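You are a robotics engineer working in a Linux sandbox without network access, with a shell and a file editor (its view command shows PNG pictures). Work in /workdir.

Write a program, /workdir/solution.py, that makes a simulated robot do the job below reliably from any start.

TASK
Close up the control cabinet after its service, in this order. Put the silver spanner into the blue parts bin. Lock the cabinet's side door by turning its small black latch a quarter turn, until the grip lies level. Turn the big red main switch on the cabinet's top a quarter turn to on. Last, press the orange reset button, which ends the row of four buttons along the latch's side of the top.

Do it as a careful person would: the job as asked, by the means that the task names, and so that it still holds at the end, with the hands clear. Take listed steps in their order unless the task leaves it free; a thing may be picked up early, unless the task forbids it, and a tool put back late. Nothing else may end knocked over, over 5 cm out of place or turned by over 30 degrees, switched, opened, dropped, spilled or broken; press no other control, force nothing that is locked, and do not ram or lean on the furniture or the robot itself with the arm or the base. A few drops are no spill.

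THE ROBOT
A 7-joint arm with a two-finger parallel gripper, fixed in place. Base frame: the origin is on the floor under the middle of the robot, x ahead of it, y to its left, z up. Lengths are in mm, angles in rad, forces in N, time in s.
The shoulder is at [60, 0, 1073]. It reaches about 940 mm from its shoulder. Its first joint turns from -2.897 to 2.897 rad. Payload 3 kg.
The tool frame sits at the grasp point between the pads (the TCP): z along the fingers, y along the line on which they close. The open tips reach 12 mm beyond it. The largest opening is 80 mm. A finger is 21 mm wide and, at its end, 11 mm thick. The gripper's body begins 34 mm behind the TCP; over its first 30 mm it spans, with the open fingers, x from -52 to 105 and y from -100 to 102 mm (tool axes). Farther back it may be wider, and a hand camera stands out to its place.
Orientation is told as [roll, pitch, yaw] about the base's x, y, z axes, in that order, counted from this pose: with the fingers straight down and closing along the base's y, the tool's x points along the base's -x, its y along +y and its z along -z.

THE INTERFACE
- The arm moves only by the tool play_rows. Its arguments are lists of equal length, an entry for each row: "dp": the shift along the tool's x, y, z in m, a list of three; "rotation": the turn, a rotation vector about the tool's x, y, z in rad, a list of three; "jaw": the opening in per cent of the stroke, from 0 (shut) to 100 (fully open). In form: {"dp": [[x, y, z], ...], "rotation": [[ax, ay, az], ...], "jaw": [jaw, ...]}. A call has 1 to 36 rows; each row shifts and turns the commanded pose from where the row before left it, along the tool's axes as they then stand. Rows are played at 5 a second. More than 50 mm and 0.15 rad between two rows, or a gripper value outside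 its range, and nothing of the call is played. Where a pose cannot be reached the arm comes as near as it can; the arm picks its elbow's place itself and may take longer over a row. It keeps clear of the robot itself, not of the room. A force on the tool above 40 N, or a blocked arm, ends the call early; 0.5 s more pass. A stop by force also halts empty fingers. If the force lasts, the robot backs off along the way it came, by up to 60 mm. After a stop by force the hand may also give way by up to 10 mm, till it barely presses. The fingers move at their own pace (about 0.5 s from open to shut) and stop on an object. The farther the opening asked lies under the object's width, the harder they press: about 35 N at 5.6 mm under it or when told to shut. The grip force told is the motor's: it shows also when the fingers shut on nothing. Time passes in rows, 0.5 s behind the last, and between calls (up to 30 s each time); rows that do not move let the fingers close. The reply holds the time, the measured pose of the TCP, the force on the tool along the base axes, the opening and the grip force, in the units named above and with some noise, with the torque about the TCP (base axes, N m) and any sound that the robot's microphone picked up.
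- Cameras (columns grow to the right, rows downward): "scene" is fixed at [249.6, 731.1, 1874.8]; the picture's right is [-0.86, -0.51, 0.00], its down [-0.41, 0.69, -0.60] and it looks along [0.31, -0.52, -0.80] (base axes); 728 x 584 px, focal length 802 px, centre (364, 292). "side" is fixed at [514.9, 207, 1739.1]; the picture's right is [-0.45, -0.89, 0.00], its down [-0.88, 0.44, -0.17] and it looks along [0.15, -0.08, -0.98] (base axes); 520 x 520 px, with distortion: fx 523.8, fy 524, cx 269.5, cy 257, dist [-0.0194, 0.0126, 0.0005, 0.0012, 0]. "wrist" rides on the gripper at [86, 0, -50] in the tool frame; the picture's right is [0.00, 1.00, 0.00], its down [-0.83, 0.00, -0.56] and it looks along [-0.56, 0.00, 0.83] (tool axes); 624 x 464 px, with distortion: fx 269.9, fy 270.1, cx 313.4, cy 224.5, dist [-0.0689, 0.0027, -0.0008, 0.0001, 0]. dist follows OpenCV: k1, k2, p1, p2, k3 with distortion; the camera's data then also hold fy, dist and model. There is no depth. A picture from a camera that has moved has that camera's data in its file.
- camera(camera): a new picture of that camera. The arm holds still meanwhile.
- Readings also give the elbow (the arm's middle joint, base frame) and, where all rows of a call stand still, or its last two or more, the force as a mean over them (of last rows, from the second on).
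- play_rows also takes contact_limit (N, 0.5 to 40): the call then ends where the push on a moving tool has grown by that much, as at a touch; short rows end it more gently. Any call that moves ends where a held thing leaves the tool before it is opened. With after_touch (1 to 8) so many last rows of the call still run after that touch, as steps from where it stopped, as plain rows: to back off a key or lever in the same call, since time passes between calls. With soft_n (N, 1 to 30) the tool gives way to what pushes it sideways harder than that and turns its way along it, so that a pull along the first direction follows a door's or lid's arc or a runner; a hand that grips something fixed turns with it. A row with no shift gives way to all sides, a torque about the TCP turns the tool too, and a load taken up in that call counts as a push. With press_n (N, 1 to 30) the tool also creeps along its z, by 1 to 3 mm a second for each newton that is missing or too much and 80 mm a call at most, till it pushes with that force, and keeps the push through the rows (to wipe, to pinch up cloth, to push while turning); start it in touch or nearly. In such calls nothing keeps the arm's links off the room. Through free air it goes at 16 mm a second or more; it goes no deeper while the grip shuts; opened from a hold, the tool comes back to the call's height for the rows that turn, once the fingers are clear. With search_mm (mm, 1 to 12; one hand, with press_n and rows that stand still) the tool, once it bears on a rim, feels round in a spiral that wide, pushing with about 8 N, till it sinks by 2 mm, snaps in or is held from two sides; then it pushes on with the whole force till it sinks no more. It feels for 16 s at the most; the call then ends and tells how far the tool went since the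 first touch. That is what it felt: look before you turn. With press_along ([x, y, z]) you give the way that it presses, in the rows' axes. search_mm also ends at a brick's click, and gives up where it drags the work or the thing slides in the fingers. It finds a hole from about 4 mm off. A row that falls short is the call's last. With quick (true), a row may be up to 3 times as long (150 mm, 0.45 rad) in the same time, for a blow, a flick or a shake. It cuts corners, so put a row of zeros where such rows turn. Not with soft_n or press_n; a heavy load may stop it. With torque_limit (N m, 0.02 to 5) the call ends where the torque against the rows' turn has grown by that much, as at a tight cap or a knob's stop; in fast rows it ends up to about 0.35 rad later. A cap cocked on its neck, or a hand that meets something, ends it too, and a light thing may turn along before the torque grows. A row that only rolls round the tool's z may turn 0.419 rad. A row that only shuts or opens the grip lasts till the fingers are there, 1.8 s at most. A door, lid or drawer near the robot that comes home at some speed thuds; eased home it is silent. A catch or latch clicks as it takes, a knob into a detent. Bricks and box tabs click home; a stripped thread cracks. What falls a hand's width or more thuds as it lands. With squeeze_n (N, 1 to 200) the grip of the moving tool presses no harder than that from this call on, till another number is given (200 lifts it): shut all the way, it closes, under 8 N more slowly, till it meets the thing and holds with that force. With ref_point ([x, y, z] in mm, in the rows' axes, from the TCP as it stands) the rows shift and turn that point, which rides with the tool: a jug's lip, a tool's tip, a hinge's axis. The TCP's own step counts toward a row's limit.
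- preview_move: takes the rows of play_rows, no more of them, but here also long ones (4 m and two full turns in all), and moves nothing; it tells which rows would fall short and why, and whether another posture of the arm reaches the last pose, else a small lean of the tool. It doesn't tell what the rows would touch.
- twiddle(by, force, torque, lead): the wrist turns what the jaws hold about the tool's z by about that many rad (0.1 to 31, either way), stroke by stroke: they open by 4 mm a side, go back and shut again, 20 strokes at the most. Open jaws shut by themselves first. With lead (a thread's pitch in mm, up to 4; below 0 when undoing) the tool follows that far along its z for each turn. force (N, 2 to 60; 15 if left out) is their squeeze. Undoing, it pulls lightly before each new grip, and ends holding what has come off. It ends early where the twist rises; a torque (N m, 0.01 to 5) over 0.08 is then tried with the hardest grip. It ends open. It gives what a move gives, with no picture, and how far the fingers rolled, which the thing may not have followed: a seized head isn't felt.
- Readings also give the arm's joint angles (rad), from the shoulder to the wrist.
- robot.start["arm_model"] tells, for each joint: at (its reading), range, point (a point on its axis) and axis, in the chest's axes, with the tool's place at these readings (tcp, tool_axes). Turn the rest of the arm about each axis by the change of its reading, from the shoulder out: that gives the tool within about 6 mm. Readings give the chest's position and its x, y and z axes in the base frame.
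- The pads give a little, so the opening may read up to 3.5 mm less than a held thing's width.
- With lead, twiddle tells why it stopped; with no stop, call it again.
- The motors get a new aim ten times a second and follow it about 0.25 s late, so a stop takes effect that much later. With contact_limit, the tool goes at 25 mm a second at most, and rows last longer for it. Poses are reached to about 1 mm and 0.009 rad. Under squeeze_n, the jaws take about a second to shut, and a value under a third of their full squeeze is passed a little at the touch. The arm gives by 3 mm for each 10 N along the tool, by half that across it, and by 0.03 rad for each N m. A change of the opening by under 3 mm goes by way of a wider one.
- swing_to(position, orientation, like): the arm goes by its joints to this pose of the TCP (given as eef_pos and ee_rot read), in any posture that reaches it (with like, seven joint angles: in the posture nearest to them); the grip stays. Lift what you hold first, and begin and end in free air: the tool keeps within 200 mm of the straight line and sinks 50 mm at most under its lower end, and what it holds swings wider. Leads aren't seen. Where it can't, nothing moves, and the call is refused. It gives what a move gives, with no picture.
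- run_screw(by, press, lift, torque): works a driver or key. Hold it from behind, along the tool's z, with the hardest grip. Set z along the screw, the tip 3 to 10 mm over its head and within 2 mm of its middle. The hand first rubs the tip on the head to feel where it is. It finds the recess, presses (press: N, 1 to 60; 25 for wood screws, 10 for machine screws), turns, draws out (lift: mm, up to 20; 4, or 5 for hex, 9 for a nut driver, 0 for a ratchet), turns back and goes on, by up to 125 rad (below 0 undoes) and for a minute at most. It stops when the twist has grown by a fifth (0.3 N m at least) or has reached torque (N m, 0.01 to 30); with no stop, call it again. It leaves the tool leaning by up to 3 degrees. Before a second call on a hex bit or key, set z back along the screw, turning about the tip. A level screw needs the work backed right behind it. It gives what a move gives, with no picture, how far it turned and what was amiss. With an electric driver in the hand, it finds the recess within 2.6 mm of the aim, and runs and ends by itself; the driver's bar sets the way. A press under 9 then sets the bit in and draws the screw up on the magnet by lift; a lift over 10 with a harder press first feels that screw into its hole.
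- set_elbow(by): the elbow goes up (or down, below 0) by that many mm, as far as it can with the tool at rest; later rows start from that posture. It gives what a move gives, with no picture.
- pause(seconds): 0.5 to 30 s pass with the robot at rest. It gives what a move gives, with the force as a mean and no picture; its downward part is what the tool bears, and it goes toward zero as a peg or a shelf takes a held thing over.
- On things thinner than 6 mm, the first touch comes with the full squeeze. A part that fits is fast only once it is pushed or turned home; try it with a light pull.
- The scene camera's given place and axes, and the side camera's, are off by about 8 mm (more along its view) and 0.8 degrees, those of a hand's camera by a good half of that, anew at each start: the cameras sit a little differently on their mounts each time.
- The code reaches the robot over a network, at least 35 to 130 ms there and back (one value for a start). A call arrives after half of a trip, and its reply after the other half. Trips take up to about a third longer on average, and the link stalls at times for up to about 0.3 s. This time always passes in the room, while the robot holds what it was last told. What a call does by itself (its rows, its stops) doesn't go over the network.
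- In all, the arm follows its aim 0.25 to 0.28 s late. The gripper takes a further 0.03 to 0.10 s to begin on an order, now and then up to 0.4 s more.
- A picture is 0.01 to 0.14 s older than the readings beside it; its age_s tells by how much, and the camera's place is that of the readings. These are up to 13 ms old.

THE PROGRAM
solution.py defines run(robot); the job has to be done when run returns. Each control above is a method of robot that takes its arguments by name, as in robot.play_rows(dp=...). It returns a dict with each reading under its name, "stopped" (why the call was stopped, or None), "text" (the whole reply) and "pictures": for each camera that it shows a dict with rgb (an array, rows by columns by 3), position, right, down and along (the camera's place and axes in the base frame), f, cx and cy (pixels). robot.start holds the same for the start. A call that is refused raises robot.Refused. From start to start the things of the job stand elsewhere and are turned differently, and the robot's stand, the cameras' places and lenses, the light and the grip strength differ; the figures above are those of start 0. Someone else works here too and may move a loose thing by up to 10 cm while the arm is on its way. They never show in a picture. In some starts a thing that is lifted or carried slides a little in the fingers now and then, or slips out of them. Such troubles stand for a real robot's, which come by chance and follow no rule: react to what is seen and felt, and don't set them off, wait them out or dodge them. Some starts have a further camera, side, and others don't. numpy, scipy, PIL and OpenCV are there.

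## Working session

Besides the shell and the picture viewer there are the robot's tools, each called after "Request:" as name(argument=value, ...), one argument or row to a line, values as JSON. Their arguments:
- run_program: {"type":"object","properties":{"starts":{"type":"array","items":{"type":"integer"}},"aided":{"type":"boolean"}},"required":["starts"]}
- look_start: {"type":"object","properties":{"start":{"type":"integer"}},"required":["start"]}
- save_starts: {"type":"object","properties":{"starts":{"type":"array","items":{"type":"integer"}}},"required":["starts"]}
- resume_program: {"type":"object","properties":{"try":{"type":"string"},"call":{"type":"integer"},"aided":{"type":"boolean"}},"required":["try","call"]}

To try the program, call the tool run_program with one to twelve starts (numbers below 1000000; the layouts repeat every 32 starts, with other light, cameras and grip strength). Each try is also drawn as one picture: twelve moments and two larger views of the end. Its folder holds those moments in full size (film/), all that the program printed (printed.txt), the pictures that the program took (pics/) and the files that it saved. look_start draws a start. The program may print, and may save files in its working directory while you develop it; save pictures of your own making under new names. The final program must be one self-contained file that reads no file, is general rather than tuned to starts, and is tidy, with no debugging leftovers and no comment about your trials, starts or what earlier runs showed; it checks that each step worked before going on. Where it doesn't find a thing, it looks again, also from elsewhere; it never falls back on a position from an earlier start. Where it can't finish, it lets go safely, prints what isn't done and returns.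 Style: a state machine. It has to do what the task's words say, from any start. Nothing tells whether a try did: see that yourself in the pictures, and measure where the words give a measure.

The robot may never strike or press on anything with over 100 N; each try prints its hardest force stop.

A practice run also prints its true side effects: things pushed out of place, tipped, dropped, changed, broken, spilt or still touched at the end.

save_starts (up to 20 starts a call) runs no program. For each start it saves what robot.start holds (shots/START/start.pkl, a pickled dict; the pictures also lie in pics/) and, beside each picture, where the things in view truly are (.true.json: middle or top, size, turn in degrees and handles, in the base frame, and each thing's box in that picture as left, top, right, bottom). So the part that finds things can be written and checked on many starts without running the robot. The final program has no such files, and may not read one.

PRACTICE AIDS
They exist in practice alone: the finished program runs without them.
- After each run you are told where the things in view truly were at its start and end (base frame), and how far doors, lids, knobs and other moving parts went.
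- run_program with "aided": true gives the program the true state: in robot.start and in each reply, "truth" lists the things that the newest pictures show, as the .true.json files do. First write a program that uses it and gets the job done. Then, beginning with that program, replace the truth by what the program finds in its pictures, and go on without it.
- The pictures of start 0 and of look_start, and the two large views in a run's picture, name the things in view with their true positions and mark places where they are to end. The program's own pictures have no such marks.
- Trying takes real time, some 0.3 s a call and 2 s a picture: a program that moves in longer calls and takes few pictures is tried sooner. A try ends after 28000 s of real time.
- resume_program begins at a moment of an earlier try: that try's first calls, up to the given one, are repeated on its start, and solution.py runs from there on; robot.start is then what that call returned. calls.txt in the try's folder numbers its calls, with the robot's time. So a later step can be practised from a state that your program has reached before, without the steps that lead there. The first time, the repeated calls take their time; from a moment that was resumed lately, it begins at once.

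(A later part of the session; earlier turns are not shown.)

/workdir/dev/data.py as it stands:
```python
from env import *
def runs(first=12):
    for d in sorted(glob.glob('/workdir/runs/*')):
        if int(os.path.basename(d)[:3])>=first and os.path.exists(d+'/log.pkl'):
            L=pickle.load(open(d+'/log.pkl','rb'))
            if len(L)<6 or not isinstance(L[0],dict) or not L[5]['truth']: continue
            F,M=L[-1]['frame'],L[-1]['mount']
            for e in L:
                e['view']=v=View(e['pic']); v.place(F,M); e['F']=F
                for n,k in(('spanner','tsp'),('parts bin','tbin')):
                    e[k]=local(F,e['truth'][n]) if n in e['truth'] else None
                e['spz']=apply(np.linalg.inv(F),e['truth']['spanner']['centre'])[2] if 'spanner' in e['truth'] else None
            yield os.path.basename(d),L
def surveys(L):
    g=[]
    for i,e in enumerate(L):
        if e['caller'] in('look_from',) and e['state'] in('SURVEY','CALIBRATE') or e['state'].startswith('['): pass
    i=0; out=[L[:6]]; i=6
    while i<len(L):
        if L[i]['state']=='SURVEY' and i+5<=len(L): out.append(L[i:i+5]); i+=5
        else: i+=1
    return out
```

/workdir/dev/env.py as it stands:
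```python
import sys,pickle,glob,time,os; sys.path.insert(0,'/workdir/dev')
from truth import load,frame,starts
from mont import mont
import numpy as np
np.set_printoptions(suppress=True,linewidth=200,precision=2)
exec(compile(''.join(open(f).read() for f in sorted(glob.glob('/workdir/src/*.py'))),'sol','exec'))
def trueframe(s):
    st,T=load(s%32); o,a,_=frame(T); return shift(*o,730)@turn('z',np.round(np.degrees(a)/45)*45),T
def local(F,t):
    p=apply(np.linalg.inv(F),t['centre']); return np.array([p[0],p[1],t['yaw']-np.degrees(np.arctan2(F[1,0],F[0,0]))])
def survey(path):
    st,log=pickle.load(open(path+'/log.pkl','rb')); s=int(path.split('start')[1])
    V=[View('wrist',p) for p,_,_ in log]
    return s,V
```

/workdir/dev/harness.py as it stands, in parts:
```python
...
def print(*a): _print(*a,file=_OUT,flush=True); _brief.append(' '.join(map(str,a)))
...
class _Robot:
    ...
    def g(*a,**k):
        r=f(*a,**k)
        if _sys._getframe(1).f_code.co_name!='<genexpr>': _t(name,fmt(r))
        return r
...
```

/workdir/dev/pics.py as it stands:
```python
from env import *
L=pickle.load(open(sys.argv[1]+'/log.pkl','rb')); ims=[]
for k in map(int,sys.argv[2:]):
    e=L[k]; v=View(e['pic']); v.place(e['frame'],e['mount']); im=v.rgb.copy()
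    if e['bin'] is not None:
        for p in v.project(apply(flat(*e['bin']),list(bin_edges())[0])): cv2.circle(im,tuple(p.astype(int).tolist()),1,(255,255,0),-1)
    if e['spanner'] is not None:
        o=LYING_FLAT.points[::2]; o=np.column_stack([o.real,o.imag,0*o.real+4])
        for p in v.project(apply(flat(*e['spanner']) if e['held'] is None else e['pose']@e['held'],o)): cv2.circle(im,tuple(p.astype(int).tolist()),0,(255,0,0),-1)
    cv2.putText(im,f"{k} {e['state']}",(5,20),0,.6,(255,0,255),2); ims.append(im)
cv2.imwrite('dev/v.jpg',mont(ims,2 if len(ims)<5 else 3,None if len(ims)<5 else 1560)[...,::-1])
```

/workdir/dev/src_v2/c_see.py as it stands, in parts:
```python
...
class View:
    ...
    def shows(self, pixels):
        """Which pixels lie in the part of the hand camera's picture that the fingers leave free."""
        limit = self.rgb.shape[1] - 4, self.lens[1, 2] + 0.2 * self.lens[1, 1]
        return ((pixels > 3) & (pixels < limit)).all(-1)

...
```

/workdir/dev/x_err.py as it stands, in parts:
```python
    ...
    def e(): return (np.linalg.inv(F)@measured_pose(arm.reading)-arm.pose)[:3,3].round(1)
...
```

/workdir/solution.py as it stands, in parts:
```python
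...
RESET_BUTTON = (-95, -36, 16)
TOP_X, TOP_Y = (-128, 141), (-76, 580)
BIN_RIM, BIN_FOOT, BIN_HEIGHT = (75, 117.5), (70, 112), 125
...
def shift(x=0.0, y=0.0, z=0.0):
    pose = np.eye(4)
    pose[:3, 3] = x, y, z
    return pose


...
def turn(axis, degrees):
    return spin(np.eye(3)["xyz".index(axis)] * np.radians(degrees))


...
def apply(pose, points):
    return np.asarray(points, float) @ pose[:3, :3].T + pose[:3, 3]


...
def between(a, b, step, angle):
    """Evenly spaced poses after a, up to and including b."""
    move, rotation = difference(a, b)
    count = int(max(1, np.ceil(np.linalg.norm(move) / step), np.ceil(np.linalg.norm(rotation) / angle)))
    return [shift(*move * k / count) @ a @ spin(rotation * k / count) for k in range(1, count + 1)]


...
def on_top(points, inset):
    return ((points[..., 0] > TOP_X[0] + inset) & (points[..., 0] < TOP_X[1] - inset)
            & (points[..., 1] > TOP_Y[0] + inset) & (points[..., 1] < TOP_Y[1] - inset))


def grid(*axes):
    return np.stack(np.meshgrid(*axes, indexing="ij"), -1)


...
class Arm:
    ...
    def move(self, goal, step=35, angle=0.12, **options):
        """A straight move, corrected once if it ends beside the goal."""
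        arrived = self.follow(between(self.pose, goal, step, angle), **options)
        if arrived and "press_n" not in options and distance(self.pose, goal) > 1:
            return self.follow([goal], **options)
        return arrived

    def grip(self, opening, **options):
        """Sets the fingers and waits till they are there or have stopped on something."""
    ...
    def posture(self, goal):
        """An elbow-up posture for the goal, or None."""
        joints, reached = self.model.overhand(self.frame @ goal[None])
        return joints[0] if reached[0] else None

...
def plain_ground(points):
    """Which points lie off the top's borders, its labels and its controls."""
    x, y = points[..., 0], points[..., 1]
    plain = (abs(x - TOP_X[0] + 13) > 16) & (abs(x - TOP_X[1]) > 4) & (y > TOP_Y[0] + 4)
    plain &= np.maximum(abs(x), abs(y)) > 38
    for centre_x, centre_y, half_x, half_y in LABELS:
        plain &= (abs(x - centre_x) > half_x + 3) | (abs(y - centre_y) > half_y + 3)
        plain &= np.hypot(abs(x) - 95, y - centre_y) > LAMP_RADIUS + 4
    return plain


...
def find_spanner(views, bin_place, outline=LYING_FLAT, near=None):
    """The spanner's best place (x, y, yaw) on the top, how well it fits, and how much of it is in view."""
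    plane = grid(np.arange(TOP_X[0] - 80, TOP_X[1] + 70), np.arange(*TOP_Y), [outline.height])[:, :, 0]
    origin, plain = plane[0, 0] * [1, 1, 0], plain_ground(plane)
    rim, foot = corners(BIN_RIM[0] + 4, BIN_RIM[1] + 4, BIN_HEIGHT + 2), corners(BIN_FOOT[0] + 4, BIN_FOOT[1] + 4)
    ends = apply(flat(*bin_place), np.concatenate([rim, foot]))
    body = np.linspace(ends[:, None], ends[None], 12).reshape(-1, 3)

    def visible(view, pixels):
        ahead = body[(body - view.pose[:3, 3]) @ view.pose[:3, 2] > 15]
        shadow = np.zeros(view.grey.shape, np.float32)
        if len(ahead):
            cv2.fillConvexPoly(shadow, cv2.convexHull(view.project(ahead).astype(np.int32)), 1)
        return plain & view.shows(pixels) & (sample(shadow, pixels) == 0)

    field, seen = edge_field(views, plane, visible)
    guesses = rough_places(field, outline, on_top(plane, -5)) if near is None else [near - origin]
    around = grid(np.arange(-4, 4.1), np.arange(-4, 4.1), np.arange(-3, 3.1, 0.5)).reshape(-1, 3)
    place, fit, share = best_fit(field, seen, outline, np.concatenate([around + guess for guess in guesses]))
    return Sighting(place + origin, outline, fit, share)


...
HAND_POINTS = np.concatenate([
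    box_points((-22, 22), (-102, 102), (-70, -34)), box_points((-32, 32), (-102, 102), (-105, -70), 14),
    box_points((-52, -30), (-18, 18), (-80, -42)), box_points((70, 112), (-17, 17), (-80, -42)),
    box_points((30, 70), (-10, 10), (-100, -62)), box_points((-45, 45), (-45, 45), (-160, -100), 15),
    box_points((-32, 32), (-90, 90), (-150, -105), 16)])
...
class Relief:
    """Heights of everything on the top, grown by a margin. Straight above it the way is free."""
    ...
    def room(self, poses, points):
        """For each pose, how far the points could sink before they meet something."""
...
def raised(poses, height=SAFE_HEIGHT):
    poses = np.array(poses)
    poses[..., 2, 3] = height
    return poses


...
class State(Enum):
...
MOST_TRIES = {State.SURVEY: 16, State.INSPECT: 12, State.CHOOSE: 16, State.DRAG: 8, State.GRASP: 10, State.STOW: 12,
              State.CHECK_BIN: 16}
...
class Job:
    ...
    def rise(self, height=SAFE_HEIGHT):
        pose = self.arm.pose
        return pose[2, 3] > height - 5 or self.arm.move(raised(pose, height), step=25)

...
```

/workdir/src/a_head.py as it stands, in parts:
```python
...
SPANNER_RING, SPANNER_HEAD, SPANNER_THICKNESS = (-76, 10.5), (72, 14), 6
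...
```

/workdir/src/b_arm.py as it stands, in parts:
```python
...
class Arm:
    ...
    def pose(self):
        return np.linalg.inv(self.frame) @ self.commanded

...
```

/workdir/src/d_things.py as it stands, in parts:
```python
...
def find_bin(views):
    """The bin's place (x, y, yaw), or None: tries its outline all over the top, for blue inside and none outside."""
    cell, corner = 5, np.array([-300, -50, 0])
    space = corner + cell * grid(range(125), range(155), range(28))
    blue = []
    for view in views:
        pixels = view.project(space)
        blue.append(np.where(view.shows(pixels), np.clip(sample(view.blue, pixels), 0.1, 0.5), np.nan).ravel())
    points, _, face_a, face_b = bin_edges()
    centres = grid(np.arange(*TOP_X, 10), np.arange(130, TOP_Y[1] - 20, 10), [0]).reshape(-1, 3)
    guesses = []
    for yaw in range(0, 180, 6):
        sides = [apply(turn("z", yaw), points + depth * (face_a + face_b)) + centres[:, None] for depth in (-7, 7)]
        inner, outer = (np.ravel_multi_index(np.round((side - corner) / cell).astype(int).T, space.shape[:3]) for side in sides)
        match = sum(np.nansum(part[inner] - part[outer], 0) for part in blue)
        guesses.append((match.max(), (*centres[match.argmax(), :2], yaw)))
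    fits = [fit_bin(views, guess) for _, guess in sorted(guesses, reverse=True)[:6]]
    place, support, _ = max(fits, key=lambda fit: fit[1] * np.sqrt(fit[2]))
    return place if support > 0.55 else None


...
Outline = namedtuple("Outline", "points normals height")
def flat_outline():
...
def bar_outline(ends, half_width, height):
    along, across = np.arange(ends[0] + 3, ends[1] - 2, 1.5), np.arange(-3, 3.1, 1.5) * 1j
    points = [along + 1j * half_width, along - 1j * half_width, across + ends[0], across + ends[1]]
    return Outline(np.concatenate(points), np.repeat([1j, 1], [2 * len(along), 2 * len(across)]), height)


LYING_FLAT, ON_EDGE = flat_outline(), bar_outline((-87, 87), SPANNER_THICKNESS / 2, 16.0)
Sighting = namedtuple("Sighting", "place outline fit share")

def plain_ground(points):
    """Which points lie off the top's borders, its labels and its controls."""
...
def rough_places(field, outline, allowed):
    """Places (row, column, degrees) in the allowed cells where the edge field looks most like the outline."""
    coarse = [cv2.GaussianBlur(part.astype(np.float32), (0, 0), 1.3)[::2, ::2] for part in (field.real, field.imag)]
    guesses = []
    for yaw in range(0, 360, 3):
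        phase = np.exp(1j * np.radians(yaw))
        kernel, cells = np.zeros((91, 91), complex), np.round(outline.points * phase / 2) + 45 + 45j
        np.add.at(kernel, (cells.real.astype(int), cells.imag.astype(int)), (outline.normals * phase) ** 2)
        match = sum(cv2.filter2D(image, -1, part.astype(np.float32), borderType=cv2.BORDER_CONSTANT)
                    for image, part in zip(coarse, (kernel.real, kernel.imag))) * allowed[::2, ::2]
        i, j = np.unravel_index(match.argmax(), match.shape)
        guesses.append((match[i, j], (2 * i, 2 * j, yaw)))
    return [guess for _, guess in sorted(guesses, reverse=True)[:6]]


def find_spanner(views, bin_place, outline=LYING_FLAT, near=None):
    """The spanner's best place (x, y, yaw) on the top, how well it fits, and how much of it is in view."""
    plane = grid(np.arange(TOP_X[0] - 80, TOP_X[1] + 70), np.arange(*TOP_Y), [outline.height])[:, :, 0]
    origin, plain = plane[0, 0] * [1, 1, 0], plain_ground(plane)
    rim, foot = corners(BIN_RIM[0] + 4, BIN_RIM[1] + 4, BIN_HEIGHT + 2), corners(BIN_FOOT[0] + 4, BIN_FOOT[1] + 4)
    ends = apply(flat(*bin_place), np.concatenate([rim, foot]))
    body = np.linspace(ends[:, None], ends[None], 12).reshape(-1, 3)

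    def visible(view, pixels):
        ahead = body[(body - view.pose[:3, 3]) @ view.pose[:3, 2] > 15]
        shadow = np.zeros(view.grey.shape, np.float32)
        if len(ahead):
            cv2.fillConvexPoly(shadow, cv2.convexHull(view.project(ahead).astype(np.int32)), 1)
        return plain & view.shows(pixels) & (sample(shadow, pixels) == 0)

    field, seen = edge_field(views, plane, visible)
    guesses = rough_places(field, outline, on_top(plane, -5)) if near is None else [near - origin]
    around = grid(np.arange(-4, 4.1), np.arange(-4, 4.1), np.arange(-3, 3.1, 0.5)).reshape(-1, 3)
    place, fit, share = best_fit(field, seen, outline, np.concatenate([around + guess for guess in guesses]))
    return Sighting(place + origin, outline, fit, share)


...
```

```bash
cd /workdir && cat > dev/s2.py <<'E'
from data import *
def err(p,t): return np.hypot(*(p[:2]-t[:2])), abs((p[2]-t[2]+90)%180-90)
def show(V,b,t):
    out=[]
    for o in (LYING_FLAT,ON_EDGE):
        s=find_spanner(V,b,o); d,a=err(s.place,t); out.append(f"{s.fit:.2f}/{s.share:.2f} d{d:.0f} a{a:.0f}")
    return ' , '.join(out)
for name,L in runs(16):
    if name not in('016_start14','018_start2'): continue
    i0={'016_start14':12,'018_start2':16}[name]
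    b,t=L[i0]['tbin'],L[i0+1]['tsp']
    for i in range(i0,i0+6): print(name,i,L[i]['view'].pose[:3,3].round(),show([L[i]['view']],b,t),flush=True)
    print('all',show([e['view'] for e in L[i0+1:i0+6]],b,t))
E
cd dev; time OMP_NUM_THREADS=1 python s2.py
```

```text
016_start14 12 [ 68. 274. 345.] 0.49/1.00 d392 a3 , 0.61/1.00 d378 a4
016_start14 13 [ 14. -59. 295.] 0.62/0.76 d6 a3 , 0.87/0.99 d215 a86
016_start14 14 [-153.  115.  268.] 0.42/0.93 d122 a88 , 0.88/0.93 d250 a4
016_start14 15 [-56.  30. 235.] 0.80/0.70 d10 a2 , 0.66/0.98 d41 a2
016_start14 16 [-192.  252.  332.] 0.45/1.00 d394 a4 , 0.77/0.98 d225 a86
016_start14 17 [-18. 143. 381.] 0.43/0.77 d35 a1 , 0.47/1.00 d42 a4
all 0.41/0.91 d35 a0 , 0.54/0.98 d40 a2
018_start2 16 [  7. 360. 350.] 0.77/0.86 d3 a0 , 0.42/1.00 d382 a67
018_start2 17 [ 13. -59. 301.] 0.70/0.88 d1 a0 , 0.63/0.85 d19 a0
018_start2 18 [-154.  115.  273.] 0.65/0.88 d1 a0 , 0.91/0.95 d284 a67
018_start2 19 [-58.  29. 240.] 0.83/0.88 d1 a1 , 0.81/0.97 d66 a23
018_start2 20 [-193.  252.  338.] 0.58/0.66 d231 a53 , 0.61/0.98 d212 a56
018_start2 21 [-18. 141. 386.] 0.82/0.54 d1 a1 , 0.54/0.99 d190 a54
all 0.67/0.88 d1 a0 , 0.52/0.98 d212 a53
real	3m14.672s
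user	3m4.324s
sys	0m10.939s
```

```bash
cd /workdir && python - <<'E'
import sys; sys.path.insert(0,'dev'); from ed import *
sub(D,'''LYING_FLAT, ON_EDGE = flat_outline(), bar_outline((-87, 87), SPANNER_THICKNESS / 2, 16.0)
''','''def edge_on_outline():
    """A thin bar. Lines that run on beyond its ends count against it, as their normals lie across those wanted."""
    bar = bar_outline((-87, 87), SPANNER_THICKNESS / 2, 16.0)
    beyond = (np.outer([-1, 1], np.arange(94, 124, 3)) + 1j * SPANNER_THICKNESS * np.array([[[-0.5]], [[0.5]]])).ravel()
    return Outline(np.append(bar.points, beyond), np.append(bar.normals, np.full(len(beyond), 1.8)), bar.height)


LYING_FLAT, ON_EDGE = flat_outline(), edge_on_outline()
''')
sub(D,'''        kernel, cells = np.zeros((91, 91), complex), np.round(outline.points * phase / 2) + 45 + 45j
''','''        kernel = np.zeros((2 * half + 1, 2 * half + 1), complex)
        cells = np.round(outline.points * phase / 2) + half * (1 + 1j)
''')
sub(D,'''    guesses = []
    for yaw in range(0, 360, 3):''','''    guesses, half = [], int(abs(outline.points).max() / 2) + 1
    for yaw in range(0, 360, 3):''')
sub(D,'''    origin, plain = plane[0, 0] * [1, 1, 0], plain_ground(plane)
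''','''    origin = plane[0, 0] * [1, 1, 0]
''')
sub(D,'''        return plain & view.shows(pixels)''','''        behind = plane + (plane - view.pose[:3, 3]) * outline.height / (view.pose[2, 3] - outline.height)
        return plain_ground(behind) & view.shows(pixels)''')
E
cat > dev/s3.py <<'E'
from data import *
def err(p,t): return np.hypot(*(p[:2]-t[:2])), abs((p[2]-t[2]+90)%180-90)
def show(V,b,t):
    s=find_spanner(V,b,ON_EDGE); d,a=err(s.place,t); return f"{s.fit:.2f}/{s.share:.2f} d{d:.0f} a{a:.0f} {s.place}"
for name,L in runs(16):
    if name=='016_start14':
        for i in range(12,18): print(name,i,show([L[i]['view']],L[12]['tbin'],L[13]['tsp']),flush=True)
    elif name.startswith('018'):
        e=[e for e in L if e['state']=='CHECK_BIN'][-1]; print(name,show([e['view']],e['tbin'],e['tsp'] if e['tsp'] is not None else np.zeros(3)),flush=True)
E
cd dev; time OMP_NUM_THREADS=1 python s3.py
```

```text
016_start14 12 0.65/0.93 d378 a4 [-24. 544.   0.]
016_start14 13 0.67/0.74 d19 a9 [-60.  169.    5.5]
016_start14 14 0.50/0.91 d56 a7 [-23.  167.    3.5]
016_start14 15 0.62/0.85 d11 a2 [-85.  161.  174.5]
016_start14 16 0.58/0.79 d33 a2 [-46. 167. 174.]
016_start14 17 0.43/0.88 d199 a9 [120.  164.  347.5]
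018_start1 0.78/0.38 d137 a88 [131. 457. 180.]
018_start10 0.64/0.93 d216 a13 [-21.  548.  179.5]
018_start13 0.61/0.55 d199 a1 [110. 569. 269.]
018_start18 0.88/0.41 d171 a17 [146. 457. 179.]
018_start19 0.61/0.88 d185 a82 [-37.  547.  182.5]
018_start2 0.55/0.74 d41 a4 [107. 216. 297.]
018_start25 0.53/0.93 d207 a4 [-26. 547. 360.]
018_start46 0.64/0.93 d251 a77 [-25. 544.   0.]
018_start5 0.46/0.60 d169 a49 [-60. 549. 183.]
018_start7 0.57/0.90 d184 a3 [-44.  548.  181.5]
real	1m34.963s
user	1m30.700s
sys	0m4.570s
```

```bash
cd /workdir && python dev/pics.py runs/016_start14 12 18
```

```text
(no output)
```

View /workdir/dev/v.jpg

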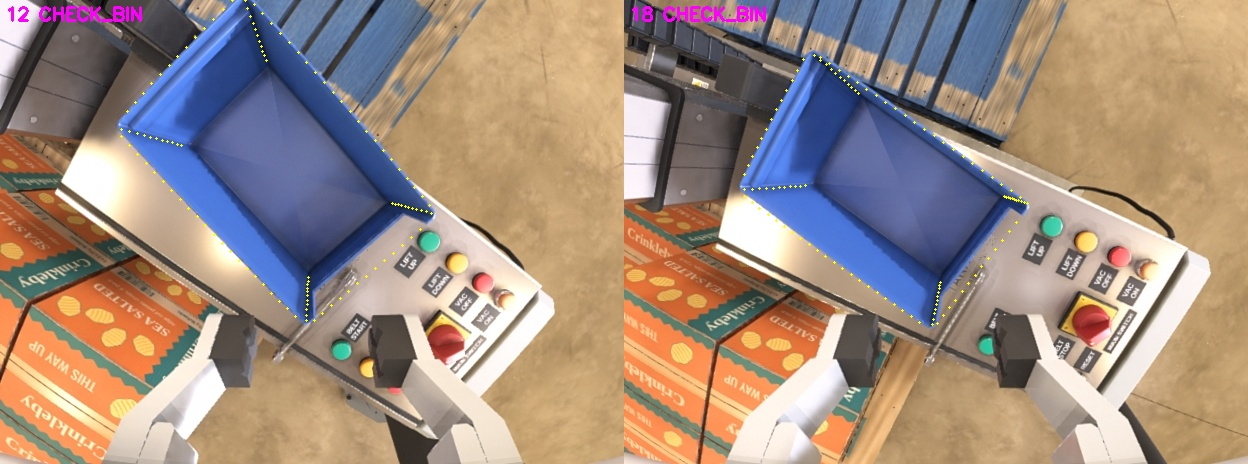

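```bash
cd /workdir && python - <<'E'
import sys; sys.path.insert(0,'dev'); from ed import *
sub(A,'(-128, 141), (-76, 580)','(-128, 141), (-76, 547)')
sub(D,"(abs(x - TOP_X[1]) > 4) & (y > TOP_Y[0] + 4)\n    plain &= np.maximum(abs(x), abs(y)) > 38","(abs(x - TOP_X[1]) > 4) & (abs(y - TOP_Y[1]) > 7)\n    plain &= (y > TOP_Y[0] + 4) & (np.maximum(abs(x), abs(y)) > 38)")
sub(D,"    plane = grid(np.arange(TOP_X[0] - 80, TOP_X[1] + 70), np.arange(*TOP_Y), [outline.height])[:, :, 0]\n","    plane = grid(np.arange(TOP_X[0] - 80, TOP_X[1] + 70), np.arange(TOP_Y[0], TOP_Y[1] + 40), [outline.height])[:, :, 0]\n")
E
cat > dev/x_chaos.py <<'E'

MOST_TRIES.update({k:v+6 for k,v in MOST_TRIES.items()})
class Job(Job):
    drops=0
    def stow(s):
        if s.drops>=3: return super().stow()
        s.drops+=1; arm=s.arm; rng=np.random.default_rng(int(arm.reading['time_s']*10)); R=Relief(s.bin,8); g=arm.pose
        for k in range(200):
            p=shift(*rng.uniform(-25,25,2),rng.uniform(45,130))@g@turn('x',rng.choice([-1,1])*rng.uniform(20,60)*(1-k/200))
            way=np.array(between(raised(g,p[2,3]),p,10,.1))
            if R.room(way,HAND_POINTS).min()>5 and arm.posture(p) is not None and on_top(p[:3,3],45): break
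        else: p=shift(z=50)@g
        arm.move(raised(g,p[2,3])); arm.move(p); s.held=s.spanner=None; arm.grip(40); s.rise()
        return State.CHECK_BIN
    def survey(s):
        T={t['name']:t for t in s.robot.r.camera(camera='scene')['truth']}
        if 'spanner' in T and s.drops: t=T['spanner']; _brief.append(f"<{apply(np.linalg.inv(s.arm.frame),t['centre']).round()} {t['tilt']}>")
        return super().survey()
    def reach_latch(s): return State.DONE
E
cat src/*.py dev/harness.py dev/x_chaos.py > solution.py; python -m py_compile solution.py
```

```text
(no output)
```

Request:
run_program(
  starts=[20,22,23,26,29,30],
  aided=true,
)

```text
start 20: the program ran to its end; ended at 340 s after 180 calls; force stops 0; side effects: none; picture: runs/024_start20/film.png
truly, at the start (base frame, mm): spanner middle [723.0, -82.0, 734.0], turned -45.0 degrees; parts bin middle [885.0, 36.0, 792.0], turned 135.0 degrees; cabinet latch middle [498.0, -90.0, 602.0], turned to 0.0 degrees (shut 0.0, open 90.0); main switch middle [623.0, -177.0, 753.0], turned to 0.0 degrees (shut 0.0, open 90.0); reset button middle [530.0, -137.0, 743.0], slid to -0.0 (shut 0.0, open 4.0); belt start button middle [632.0, -35.0, 738.0], slid to -0.0 (shut 0.0, open 4.0); belt back button middle [597.0, -70.0, 738.0], slid to -0.0 (shut 0.0, open 4.0)
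truly, at the end (base frame, mm): spanner middle [882.0, 72.0, 738.0], turned -135.0 degrees; parts bin middle [885.0, 36.0, 792.0], turned 135.0 degrees; cabinet latch middle [498.0, -90.0, 602.0], turned to 0.0 degrees (shut 0.0, open 90.0); main switch middle [623.0, -177.0, 753.0], turned to 0.0 degrees (shut 0.0, open 90.0); reset button middle [530.0, -137.0, 743.0], slid to -0.0 (shut 0.0, open 4.0); belt start button middle [632.0, -35.0, 738.0], slid to -0.0 (shut 0.0, open 4.0); lift up button middle [767.0, -169.0, 738.0], slid to -0.0 (shut 0.0, open 4.0); belt back button middle [597.0, -70.0, 738.0], slid to -0.0 (shut 0.0, open 4.0); lift down button middle [731.0, -205.0, 738.0], slid to -0.0 (shut 0.0, open 4.0); top column stage middle [1092.0, 286.0, 903.0], slid to -0.0 (shut -125.0, open 125.0); belt stop button middle [561.0, -106.0, 738.0], slid to -0.0 (shut 0.0, open 4.0); vacuum off button middle [696.0, -240.0, 738.0], slid to -0.0 (shut 0.0, open 4.0); vacuum on button middle [665.0, -271.0, 743.0], slid to -0.0 (shut 0.0, open 4.0)
truly, parts that move: cabinet latch turns from 0 (shut) to 90 (open) degrees: 0 at the start, 0 to 0 on the way, 0 at the end; main switch turns from 0 (shut) to 90 (open) degrees: 0 at the start, 0 to 0 on the way, 0 at the end; reset button slides from 0 (shut) to 4 (open) mm: -0 at the start, -0 to -0 on the way, -0 at the end; belt start button slides from 0 (shut) to 4 (open) mm: -0 at the start, -0 to -0 on the way, -0 at the end; belt back button slides from 0 (shut) to 4 (open) mm: -0 at the start, -0 to -0 on the way, -0 at the end; belt stop button slides from 0 (shut) to 4 (open) mm: -0 at the start, -0 to -0 on the way, -0 at the end; vacuum on button slides from 0 (shut) to 4 (open) mm: -0 at the start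, -0 to -0 on the way, -0 at the end; vacuum off button slides from 0 (shut) to 4 (open) mm: -0 at the start, -0 to -0 on the way, -0 at the end
.. DRAG [ner37] CHOOSE GRASP STOW [ner126] THUD CHECK_BIN SURVEY <[-26. 165.   5.] 1> CHOOSE GRASP STOW [ner69] CHECK_BIN SURVEY <[-39. 136.   5.] 1> CHOOSE DRAG [ner36] CHOOSE GRASP STOW [ner73] CHECK_BIN SURVEY <[-30. 175.   5.] 1> CHOOSE GRASP STOW [ner78] CHECK_BIN RETURN_BIN REACH_LATCH The cabinet is closed up.

start 22: the program ran to its end; ended at 443 s after 232 calls; force stops 0; side effects: none; picture: runs/024_start22/film.png
truly, at the start (base frame, mm): spanner middle [670.0, 462.0, 734.0], turned 0.0 degrees; parts bin middle [622.0, 702.0, 792.0], turned -26.0 degrees; cabinet latch middle [516.0, 288.0, 602.0], turned to 0.0 degrees (shut 0.0, open 90.0); main switch middle [666.0, 315.0, 753.0], turned to 0.0 degrees (shut 0.0, open 90.0); reset button middle [572.0, 278.0, 743.0], slid to -0.0 (shut 0.0, open 4.0)
truly, at the end (base frame, mm): spanner middle [617.0, 721.0, 738.0], turned -130.0 degrees; parts bin middle [622.0, 704.0, 792.0], turned -26.0 degrees; cabinet latch middle [516.0, 288.0, 602.0], turned to 0.0 degrees (shut 0.0, open 90.0); main switch middle [666.0, 315.0, 753.0], turned to 0.0 degrees (shut 0.0, open 90.0); reset button middle [572.0, 278.0, 743.0], slid to -0.0 (shut 0.0, open 4.0); belt start button middle [572.0, 422.0, 738.0], slid to -0.0 (shut 0.0, open 4.0); top column stage middle [671.0, 974.0, 903.0], slid to -0.0 (shut -125.0, open 125.0); belt back button middle [572.0, 372.0, 738.0], slid to -0.0 (shut 0.0, open 4.0); lift up button middle [762.0, 422.0, 738.0], slid to -0.0 (shut 0.0, open 4.0); belt stop button middle [572.0, 322.0, 738.0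], slid to -0.0 (shut 0.0, open 4.0); lift down button middle [762.0, 372.0, 738.0], slid to -0.0 (shut 0.0, open 4.0)
truly, parts that move: cabinet latch turns from 0 (shut) to 90 (open) degrees: 0 at the start, 0 to 0 on the way, 0 at the end; main switch turns from 0 (shut) to 90 (open) degrees: 0 at the start, 0 to 0 on the way, 0 at the end; reset button slides from 0 (shut) to 4 (open) mm: -0 at the start, -0 to -0 on the way, -0 at the end; belt stop button slides from 0 (shut) to 4 (open) mm: -0 at the start, -0 to -0 on the way, -0 at the end; belt back button slides from 0 (shut) to 4 (open) mm: -0 at the start, -0 to -0 on the way, -0 at the end; vacuum off button slides from 0 (shut) to 4 (open) mm: -0 at the start, -0 to -0 on the way, -0 at the end; vacuum on button slides from 0 (shut) to 4 (open) mm: -0 at the start, -0 to -0 on the way, -0 at the end; lift down button slides from 0 (shut) to 4 (open) mm: -0 at the start, -0 to -0 on the way, -0 at the end
.. GRASP [ner75] SURVEY CHOOSE DRAG [ner53] CHOOSE GRASP STOW [ner48] CHECK_BIN SURVEY <[ 46. 149.   5.] 1> CHOOSE GRASP STOW [ner108] THUD CHECK_BIN SURVEY <[ 26. 169.   5.] 1> CHOOSE GRASP STOW [ner111] THUD CHECK_BIN SURVEY <[ 48. 212.   5.] 1> CHOOSE DRAG [ner50] CHOOSE GRASP SURVEY <[ 68. 166.   5.] 1> CHOOSE GRASP STOW [ner89] CHECK_BIN RETURN_BIN REACH_LATCH The cabinet is closed up.

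start 23: the program ran to its end; ended at 310 s after 167 calls; force stops 0; side effects: none; picture: runs/024_start23/film.png
truly, at the start (base frame, mm): spanner middle [724.0, 112.0, 734.0], turned 91.0 degrees; parts bin middle [899.0, 261.0, 792.0], turned 137.0 degrees; cabinet latch middle [498.0, 51.0, 602.0], turned to 0.0 degrees (shut 0.0, open 90.0); main switch middle [623.0, -36.0, 753.0], turned to 0.0 degrees (shut 0.0, open 90.0); reset button middle [530.0, 4.0, 743.0], slid to -0.0 (shut 0.0, open 4.0)
truly, at the end (base frame, mm): spanner middle [895.0, 279.0, 738.0], turned 64.0 degrees; parts bin middle [900.0, 263.0, 792.0], turned 136.0 degrees; cabinet latch middle [498.0, 51.0, 602.0], turned to 0.0 degrees (shut 0.0, open 90.0); main switch middle [623.0, -36.0, 753.0], turned to 0.0 degrees (shut 0.0, open 90.0); reset button middle [530.0, 4.0, 743.0], slid to -0.0 (shut 0.0, open 4.0); top column stage middle [1092.0, 427.0, 903.0], slid to -0.0 (shut -125.0, open 125.0); belt start button middle [632.0, 106.0, 738.0], slid to -0.0 (shut 0.0, open 4.0); lift up button middle [767.0, -28.0, 738.0], slid to -0.0 (shut 0.0, open 4.0); belt back button middle [597.0, 71.0, 738.0], slid to -0.0 (shut 0.0, open 4.0); lift down button middle [731.0, -63.0, 738.0], slid to -0.0 (shut 0.0, open 4.0); belt stop button middle [561.0, 36.0, 738.0], slid to -0.0 (shut 0.0, open 4.0)
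truly, parts that move: cabinet latch turns from 0 (shut) to 90 (open) degrees: 0 at the start, 0 to 0 on the way, 0 at the end; main switch turns from 0 (shut) to 90 (open) degrees: 0 at the start, 0 to 0 on the way, 0 at the end; reset button slides from 0 (shut) to 4 (open) mm: -0 at the start, -0 to -0 on the way, -0 at the end; vacuum off button slides from 0 (shut) to 4 (open) mm: -0 at the start, -0 to -0 on the way, -0 at the end; vacuum on button slides from 0 (shut) to 4 (open) mm: -0 at the start, -0 to -0 on the way, -0 at the end; belt stop button slides from 0 (shut) to 4 (open) mm: -0 at the start, -0 to -0 on the way, -0 at the end; lift down button slides from 0 (shut) to 4 (open) mm: -0 at the start, -0 to -0 on the way, -0 at the end; belt back button slides from 0 (shut) to 4 (open) mm: -0 at the start, -0 to -0 on the way, -0 at the end
.. GRASP STOW [ner80] CHECK_BIN SURVEY <[-32. 193.   3.] 1> CHOOSE GRASP [ner88] SURVEY <[ 53. 216.   3.] 1> CHOOSE GRASP STOW [ner129] CHECK_BIN SURVEY <[ 48. 209.   3.] 1> CHOOSE GRASP STOW [ner105] CHECK_BIN SURVEY <[ 55. 198.   3.] 1> CHOOSE GRASP STOW [ner122] CHECK_BIN RETURN_BIN REACH_LATCH The cabinet is closed up.

start 26: the program ran to its end; ended at 289 s after 155 calls; force stops 0; side effects: none; picture: runs/024_start26/film.png
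truly, at the start (base frame, mm): spanner middle [822.0, 133.0, 734.0], turned 104.0 degrees; parts bin middle [895.0, 283.0, 792.0], turned -140.0 degrees; cabinet latch middle [498.0, 122.0, 602.0], turned to 0.0 degrees (shut 0.0, open 90.0); main switch middle [623.0, 35.0, 753.0], turned to 0.0 degrees (shut 0.0, open 90.0); reset button middle [530.0, 75.0, 743.0], slid to -0.0 (shut 0.0, open 4.0); belt stop button middle [561.0, 106.0, 738.0], slid to -0.0 (shut 0.0, open 4.0); belt back button middle [597.0, 142.0, 738.0], slid to -0.0 (shut 0.0, open 4.0); belt start button middle [632.0, 177.0, 738.0], slid to -0.0 (shut 0.0, open 4.0)
truly, at the end (base frame, mm): spanner middle [908.0, 282.0, 738.0], turned 108.0 degrees; parts bin middle [895.0, 283.0, 792.0], turned -140.0 degrees; cabinet latch middle [498.0, 122.0, 602.0], turned to 0.0 degrees (shut 0.0, open 90.0); main switch middle [623.0, 35.0, 753.0], turned to 0.0 degrees (shut 0.0, open 90.0); reset button middle [530.0, 75.0, 743.0], slid to -0.0 (shut 0.0, open 4.0); belt start button middle [632.0, 177.0, 738.0], slid to -0.0 (shut 0.0, open 4.0); lift up button middle [766.0, 43.0, 738.0], slid to -0.0 (shut 0.0, open 4.0); top column stage middle [1092.0, 498.0, 903.0], slid to -0.0 (shut -125.0, open 125.0); belt back button middle [597.0, 142.0, 738.0], slid to -0.0 (shut 0.0, open 4.0); lift down button middle [731.0, 7.0, 738.0], slid to -0.0 (shut 0.0, open 4.0); belt stop button middle [561.0, 106.0, 738.0], slid to -0.0 (shut 0.0, open 4.0); vacuum off button middle [696.0, -28.0, 738.0], slid to -0.0 (shut 0.0, open 4.0); vacuum on button middle [665.0, -59.0, 743.0], slid to -0.0 (shut 0.0, open 4.0)
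truly, parts that move: cabinet latch turns from 0 (shut) to 90 (open) degrees: 0 at the start, 0 to 0 on the way, 0 at the end; main switch turns from 0 (shut) to 90 (open) degrees: 0 at the start, 0 to 0 on the way, 0 at the end; reset button slides from 0 (shut) to 4 (open) mm: -0 at the start, -0 to -0 on the way, -0 at the end; belt stop button slides from 0 (shut) to 4 (open) mm: -0 at the start, -0 to -0 on the way, -0 at the end; belt back button slides from 0 (shut) to 4 (open) mm: -0 at the start, -0 to -0 on the way, -0 at the end; belt start button slides from 0 (shut) to 4 (open) mm: -0 at the start, -0 to -0 on the way, -0 at the end; vacuum on button slides from 0 (shut) to 4 (open) mm: -0 at the start, -0 to -0 on the way, -0 at the end; vacuum off button slides from 0 (shut) to 4 (open) mm: -0 at the start, -0 to -0 on the way, -0 at the end
.. GRASP STOW CHECK_BIN SURVEY <[ 73. 210.   4.] 1> CHOOSE DRAG [ner19] CHOOSE GRASP STOW [ner77] CHECK_BIN SURVEY <[ 55. 184.   4.] 1> CHOOSE GRASP STOW [ner87] CHECK_BIN SURVEY <[ 71. 203.   4.] 1> CHOOSE GRASP STOW [ner99] CHECK_BIN RETURN_BIN REACH_LATCH The cabinet is closed up.

start 29: the program ran to its end; ended at 474 s after 166 calls; force stops 0; side effects: spanner was dropped, not set down; picture: runs/024_start29/film.png
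truly, at the start (base frame, mm): spanner middle [646.0, 553.0, 734.0], turned -9.0 degrees; parts bin middle [639.0, 730.0, 792.0], turned 15.0 degrees; cabinet latch middle [516.0, 288.0, 602.0], turned to 0.0 degrees (shut 0.0, open 90.0); main switch middle [666.0, 315.0, 753.0], turned to 0.0 degrees (shut 0.0, open 90.0); reset button middle [572.0, 278.0, 743.0], slid to -0.0 (shut 0.0, open 4.0); belt stop button middle [572.0, 322.0, 738.0], slid to -0.0 (shut 0.0, open 4.0); belt back button middle [572.0, 372.0, 738.0], slid to -0.0 (shut 0.0, open 4.0)
truly, at the end (base frame, mm): spanner middle [353.0, 529.0, 107.0], turned 167.0 degrees; parts bin middle [665.0, 745.0, 792.0], turned 15.0 degrees; cabinet latch middle [516.0, 288.0, 602.0], turned to 0.0 degrees (shut 0.0, open 90.0); main switch middle [666.0, 315.0, 753.0], turned to 0.0 degrees (shut 0.0, open 90.0); reset button middle [572.0, 278.0, 743.0], slid to -0.0 (shut 0.0, open 4.0); vacuum off button middle [762.0, 322.0, 738.0], slid to -0.0 (shut 0.0, open 4.0); vacuum on button middle [762.0, 278.0, 743.0], slid to -0.0 (shut 0.0, open 4.0); lift down button middle [762.0, 372.0, 738.0], slid to -0.0 (shut 0.0, open 4.0); lift up button middle [762.0, 422.0, 738.0], slid to -0.0 (shut 0.0, open 4.0); belt stop button middle [572.0, 322.0, 738.0], slid to -0.0 (shut 0.0, open 4.0); belt back button middle [572.0, 372.0, 738.0], slid to -0.0 (shut 0.0, open 4.0); belt start button middle [572.0, 422.0, 738.0], slid to -0.0 (shut 0.0, open 4.0); control pendant middle [661.0, 188.0, 602.0], turned 0.0 degrees; emergency stop middle [783.0, 144.0, 613.0], slid to 0.0 (shut 0.0, open 7.0)
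truly, parts that move: cabinet latch turns from 0 (shut) to 90 (open) degrees: 0 at the start, 0 to 0 on the way, 0 at the end; main switch turns from 0 (shut) to 90 (open) degrees: 0 at the start, 0 to 0 on the way, 0 at the end; reset button slides from 0 (shut) to 4 (open) mm: -0 at the start, -0 to -0 on the way, -0 at the end; belt stop button slides from 0 (shut) to 4 (open) mm: -0 at the start, -0 to -0 on the way, -0 at the end; belt back button slides from 0 (shut) to 4 (open) mm: -0 at the start, -0 to -0 on the way, -0 at the end; vacuum off button slides from 0 (shut) to 4 (open) mm: -0 at the start, -0 to -0 on the way, -0 at the end; vacuum on button slides from 0 (shut) to 4 (open) mm: -0 at the start, -0 to -0 on the way, -0 at the end; lift down button slides from 0 (shut) to 4 (open) mm: -0 at the start, -0 to -0 on the way, -0 at the end
.. DRAG [bin30] [ner63] CHOOSE GRASP STOW [ner48] CHECK_BIN SURVEY <[-76. 213.   5.] 1> CHOOSE GRASP STOW THUD CHECK_BIN SURVEY <[-314.  215. -622.] 31> INSPECT CHECK_BIN SURVEY <[-314.  215. -622.] 31> INSPECT CHECK_BIN SURVEY <[-314.  215. -622.] 31> INSPECT CHOOSE Stopped: the hand cannot get at the spanner or the bin. Not done: put the spanner into the bin; lock the door; turn the main switch on; press the reset button.

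start 30: the program ran to its end; ended at 387 s after 180 calls; force stops 0; side effects: none; picture: runs/024_start30/film.png
truly, at the start (base frame, mm): spanner middle [653.0, 460.0, 734.0], turned 0.0 degrees; parts bin middle [642.0, 611.0, 792.0], turned -113.0 degrees; cabinet latch middle [466.0, 238.0, 602.0], turned to 0.0 degrees (shut 0.0, open 90.0); main switch middle [616.0, 265.0, 753.0], turned to 0.0 degrees (shut 0.0, open 90.0); reset button middle [522.0, 228.0, 743.0], slid to -0.0 (shut 0.0, open 4.0)
truly, at the end (base frame, mm): spanner middle [646.0, 608.0, 738.0], turned 167.0 degrees; parts bin middle [642.0, 611.0, 792.0], turned -113.0 degrees; cabinet latch middle [466.0, 238.0, 602.0], turned to 0.0 degrees (shut 0.0, open 90.0); main switch middle [616.0, 265.0, 753.0], turned to 0.0 degrees (shut 0.0, open 90.0); reset button middle [522.0, 228.0, 743.0], slid to -0.0 (shut 0.0, open 4.0); belt start button middle [522.0, 372.0, 738.0], slid to -0.0 (shut 0.0, open 4.0); lift up button middle [712.0, 372.0, 738.0], slid to -0.0 (shut 0.0, open 4.0); belt back button middle [522.0, 322.0, 738.0], slid to -0.0 (shut 0.0, open 4.0); lift down button middle [712.0, 322.0, 738.0], slid to -0.0 (shut 0.0, open 4.0); top column stage middle [621.0, 924.0, 903.0], slid to -0.0 (shut -125.0, open 125.0); belt stop button middle [522.0, 272.0, 738.0], slid to -0.0 (shut 0.0, open 4.0); vacuum off button middle [712.0, 272.0, 738.0], slid to -0.0 (shut 0.0, open 4.0); vacuum on button middle [712.0, 228.0, 743.0], slid to -0.0 (shut 0.0, open 4.0)
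truly, parts that move: cabinet latch turns from 0 (shut) to 90 (open) degrees: 0 at the start, 0 to 0 on the way, 0 at the end; main switch turns from 0 (shut) to 90 (open) degrees: 0 at the start, 0 to 0 on the way, 0 at the end; reset button slides from 0 (shut) to 4 (open) mm: -0 at the start, -0 to -0 on the way, -0 at the end; belt stop button slides from 0 (shut) to 4 (open) mm: -0 at the start, -0 to -0 on the way, -0 at the end; vacuum off button slides from 0 (shut) to 4 (open) mm: -0 at the start, -0 to -0 on the way, -0 at the end; belt back button slides from 0 (shut) to 4 (open) mm: -0 at the start, -0 to -0 on the way, -0 at the end; vacuum on button slides from 0 (shut) to 4 (open) mm: -0 at the start, -0 to -0 on the way, -0 at the end; lift down button slides from 0 (shut) to 4 (open) mm: -0 at the start, -0 to -0 on the way, -0 at the end
.. DRAG [ner39] CHOOSE GRASP STOW [ner90] CHECK_BIN SURVEY <[ 49. 161.   4.] 1> CHOOSE DRAG [ner39] CHOOSE GRASP STOW [ner127] CHECK_BIN SURVEY <[ 16. 187.   4.] 1> CHOOSE DRAG [ner56] [ner14] CHOOSE GRASP STOW [ner125] CHECK_BIN SURVEY <[-23. 132.   4.] 179> CHOOSE GRASP STOW [ner87] CHECK_BIN RETURN_BIN REACH_LATCH The cabinet is closed up.
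```

```bash
cd /workdir; wc -l src/*.py; ls runs | tail -20; cat dev/mk.sh
```

```text
  105 src/a_head.py
  182 src/b_arm.py
  181 src/c_see.py
  226 src/d_things.py
  225 src/e_plan.py
  390 src/f_job.py
 1309 total
018_start10
018_start13
018_start18
018_start19
018_start2
018_start25
018_start46
018_start5
018_start7
019_start14
020_start2
021_start2
022_start14
023_start14
024_start20
024_start22
024_start23
024_start26
024_start29
024_start30
cd /workdir; if [ "$1" = final ]; then cat src/*.py > solution.py; else cat src/*.py dev/harness.py > solution.py; fi; python -m py_compile solution.py
```

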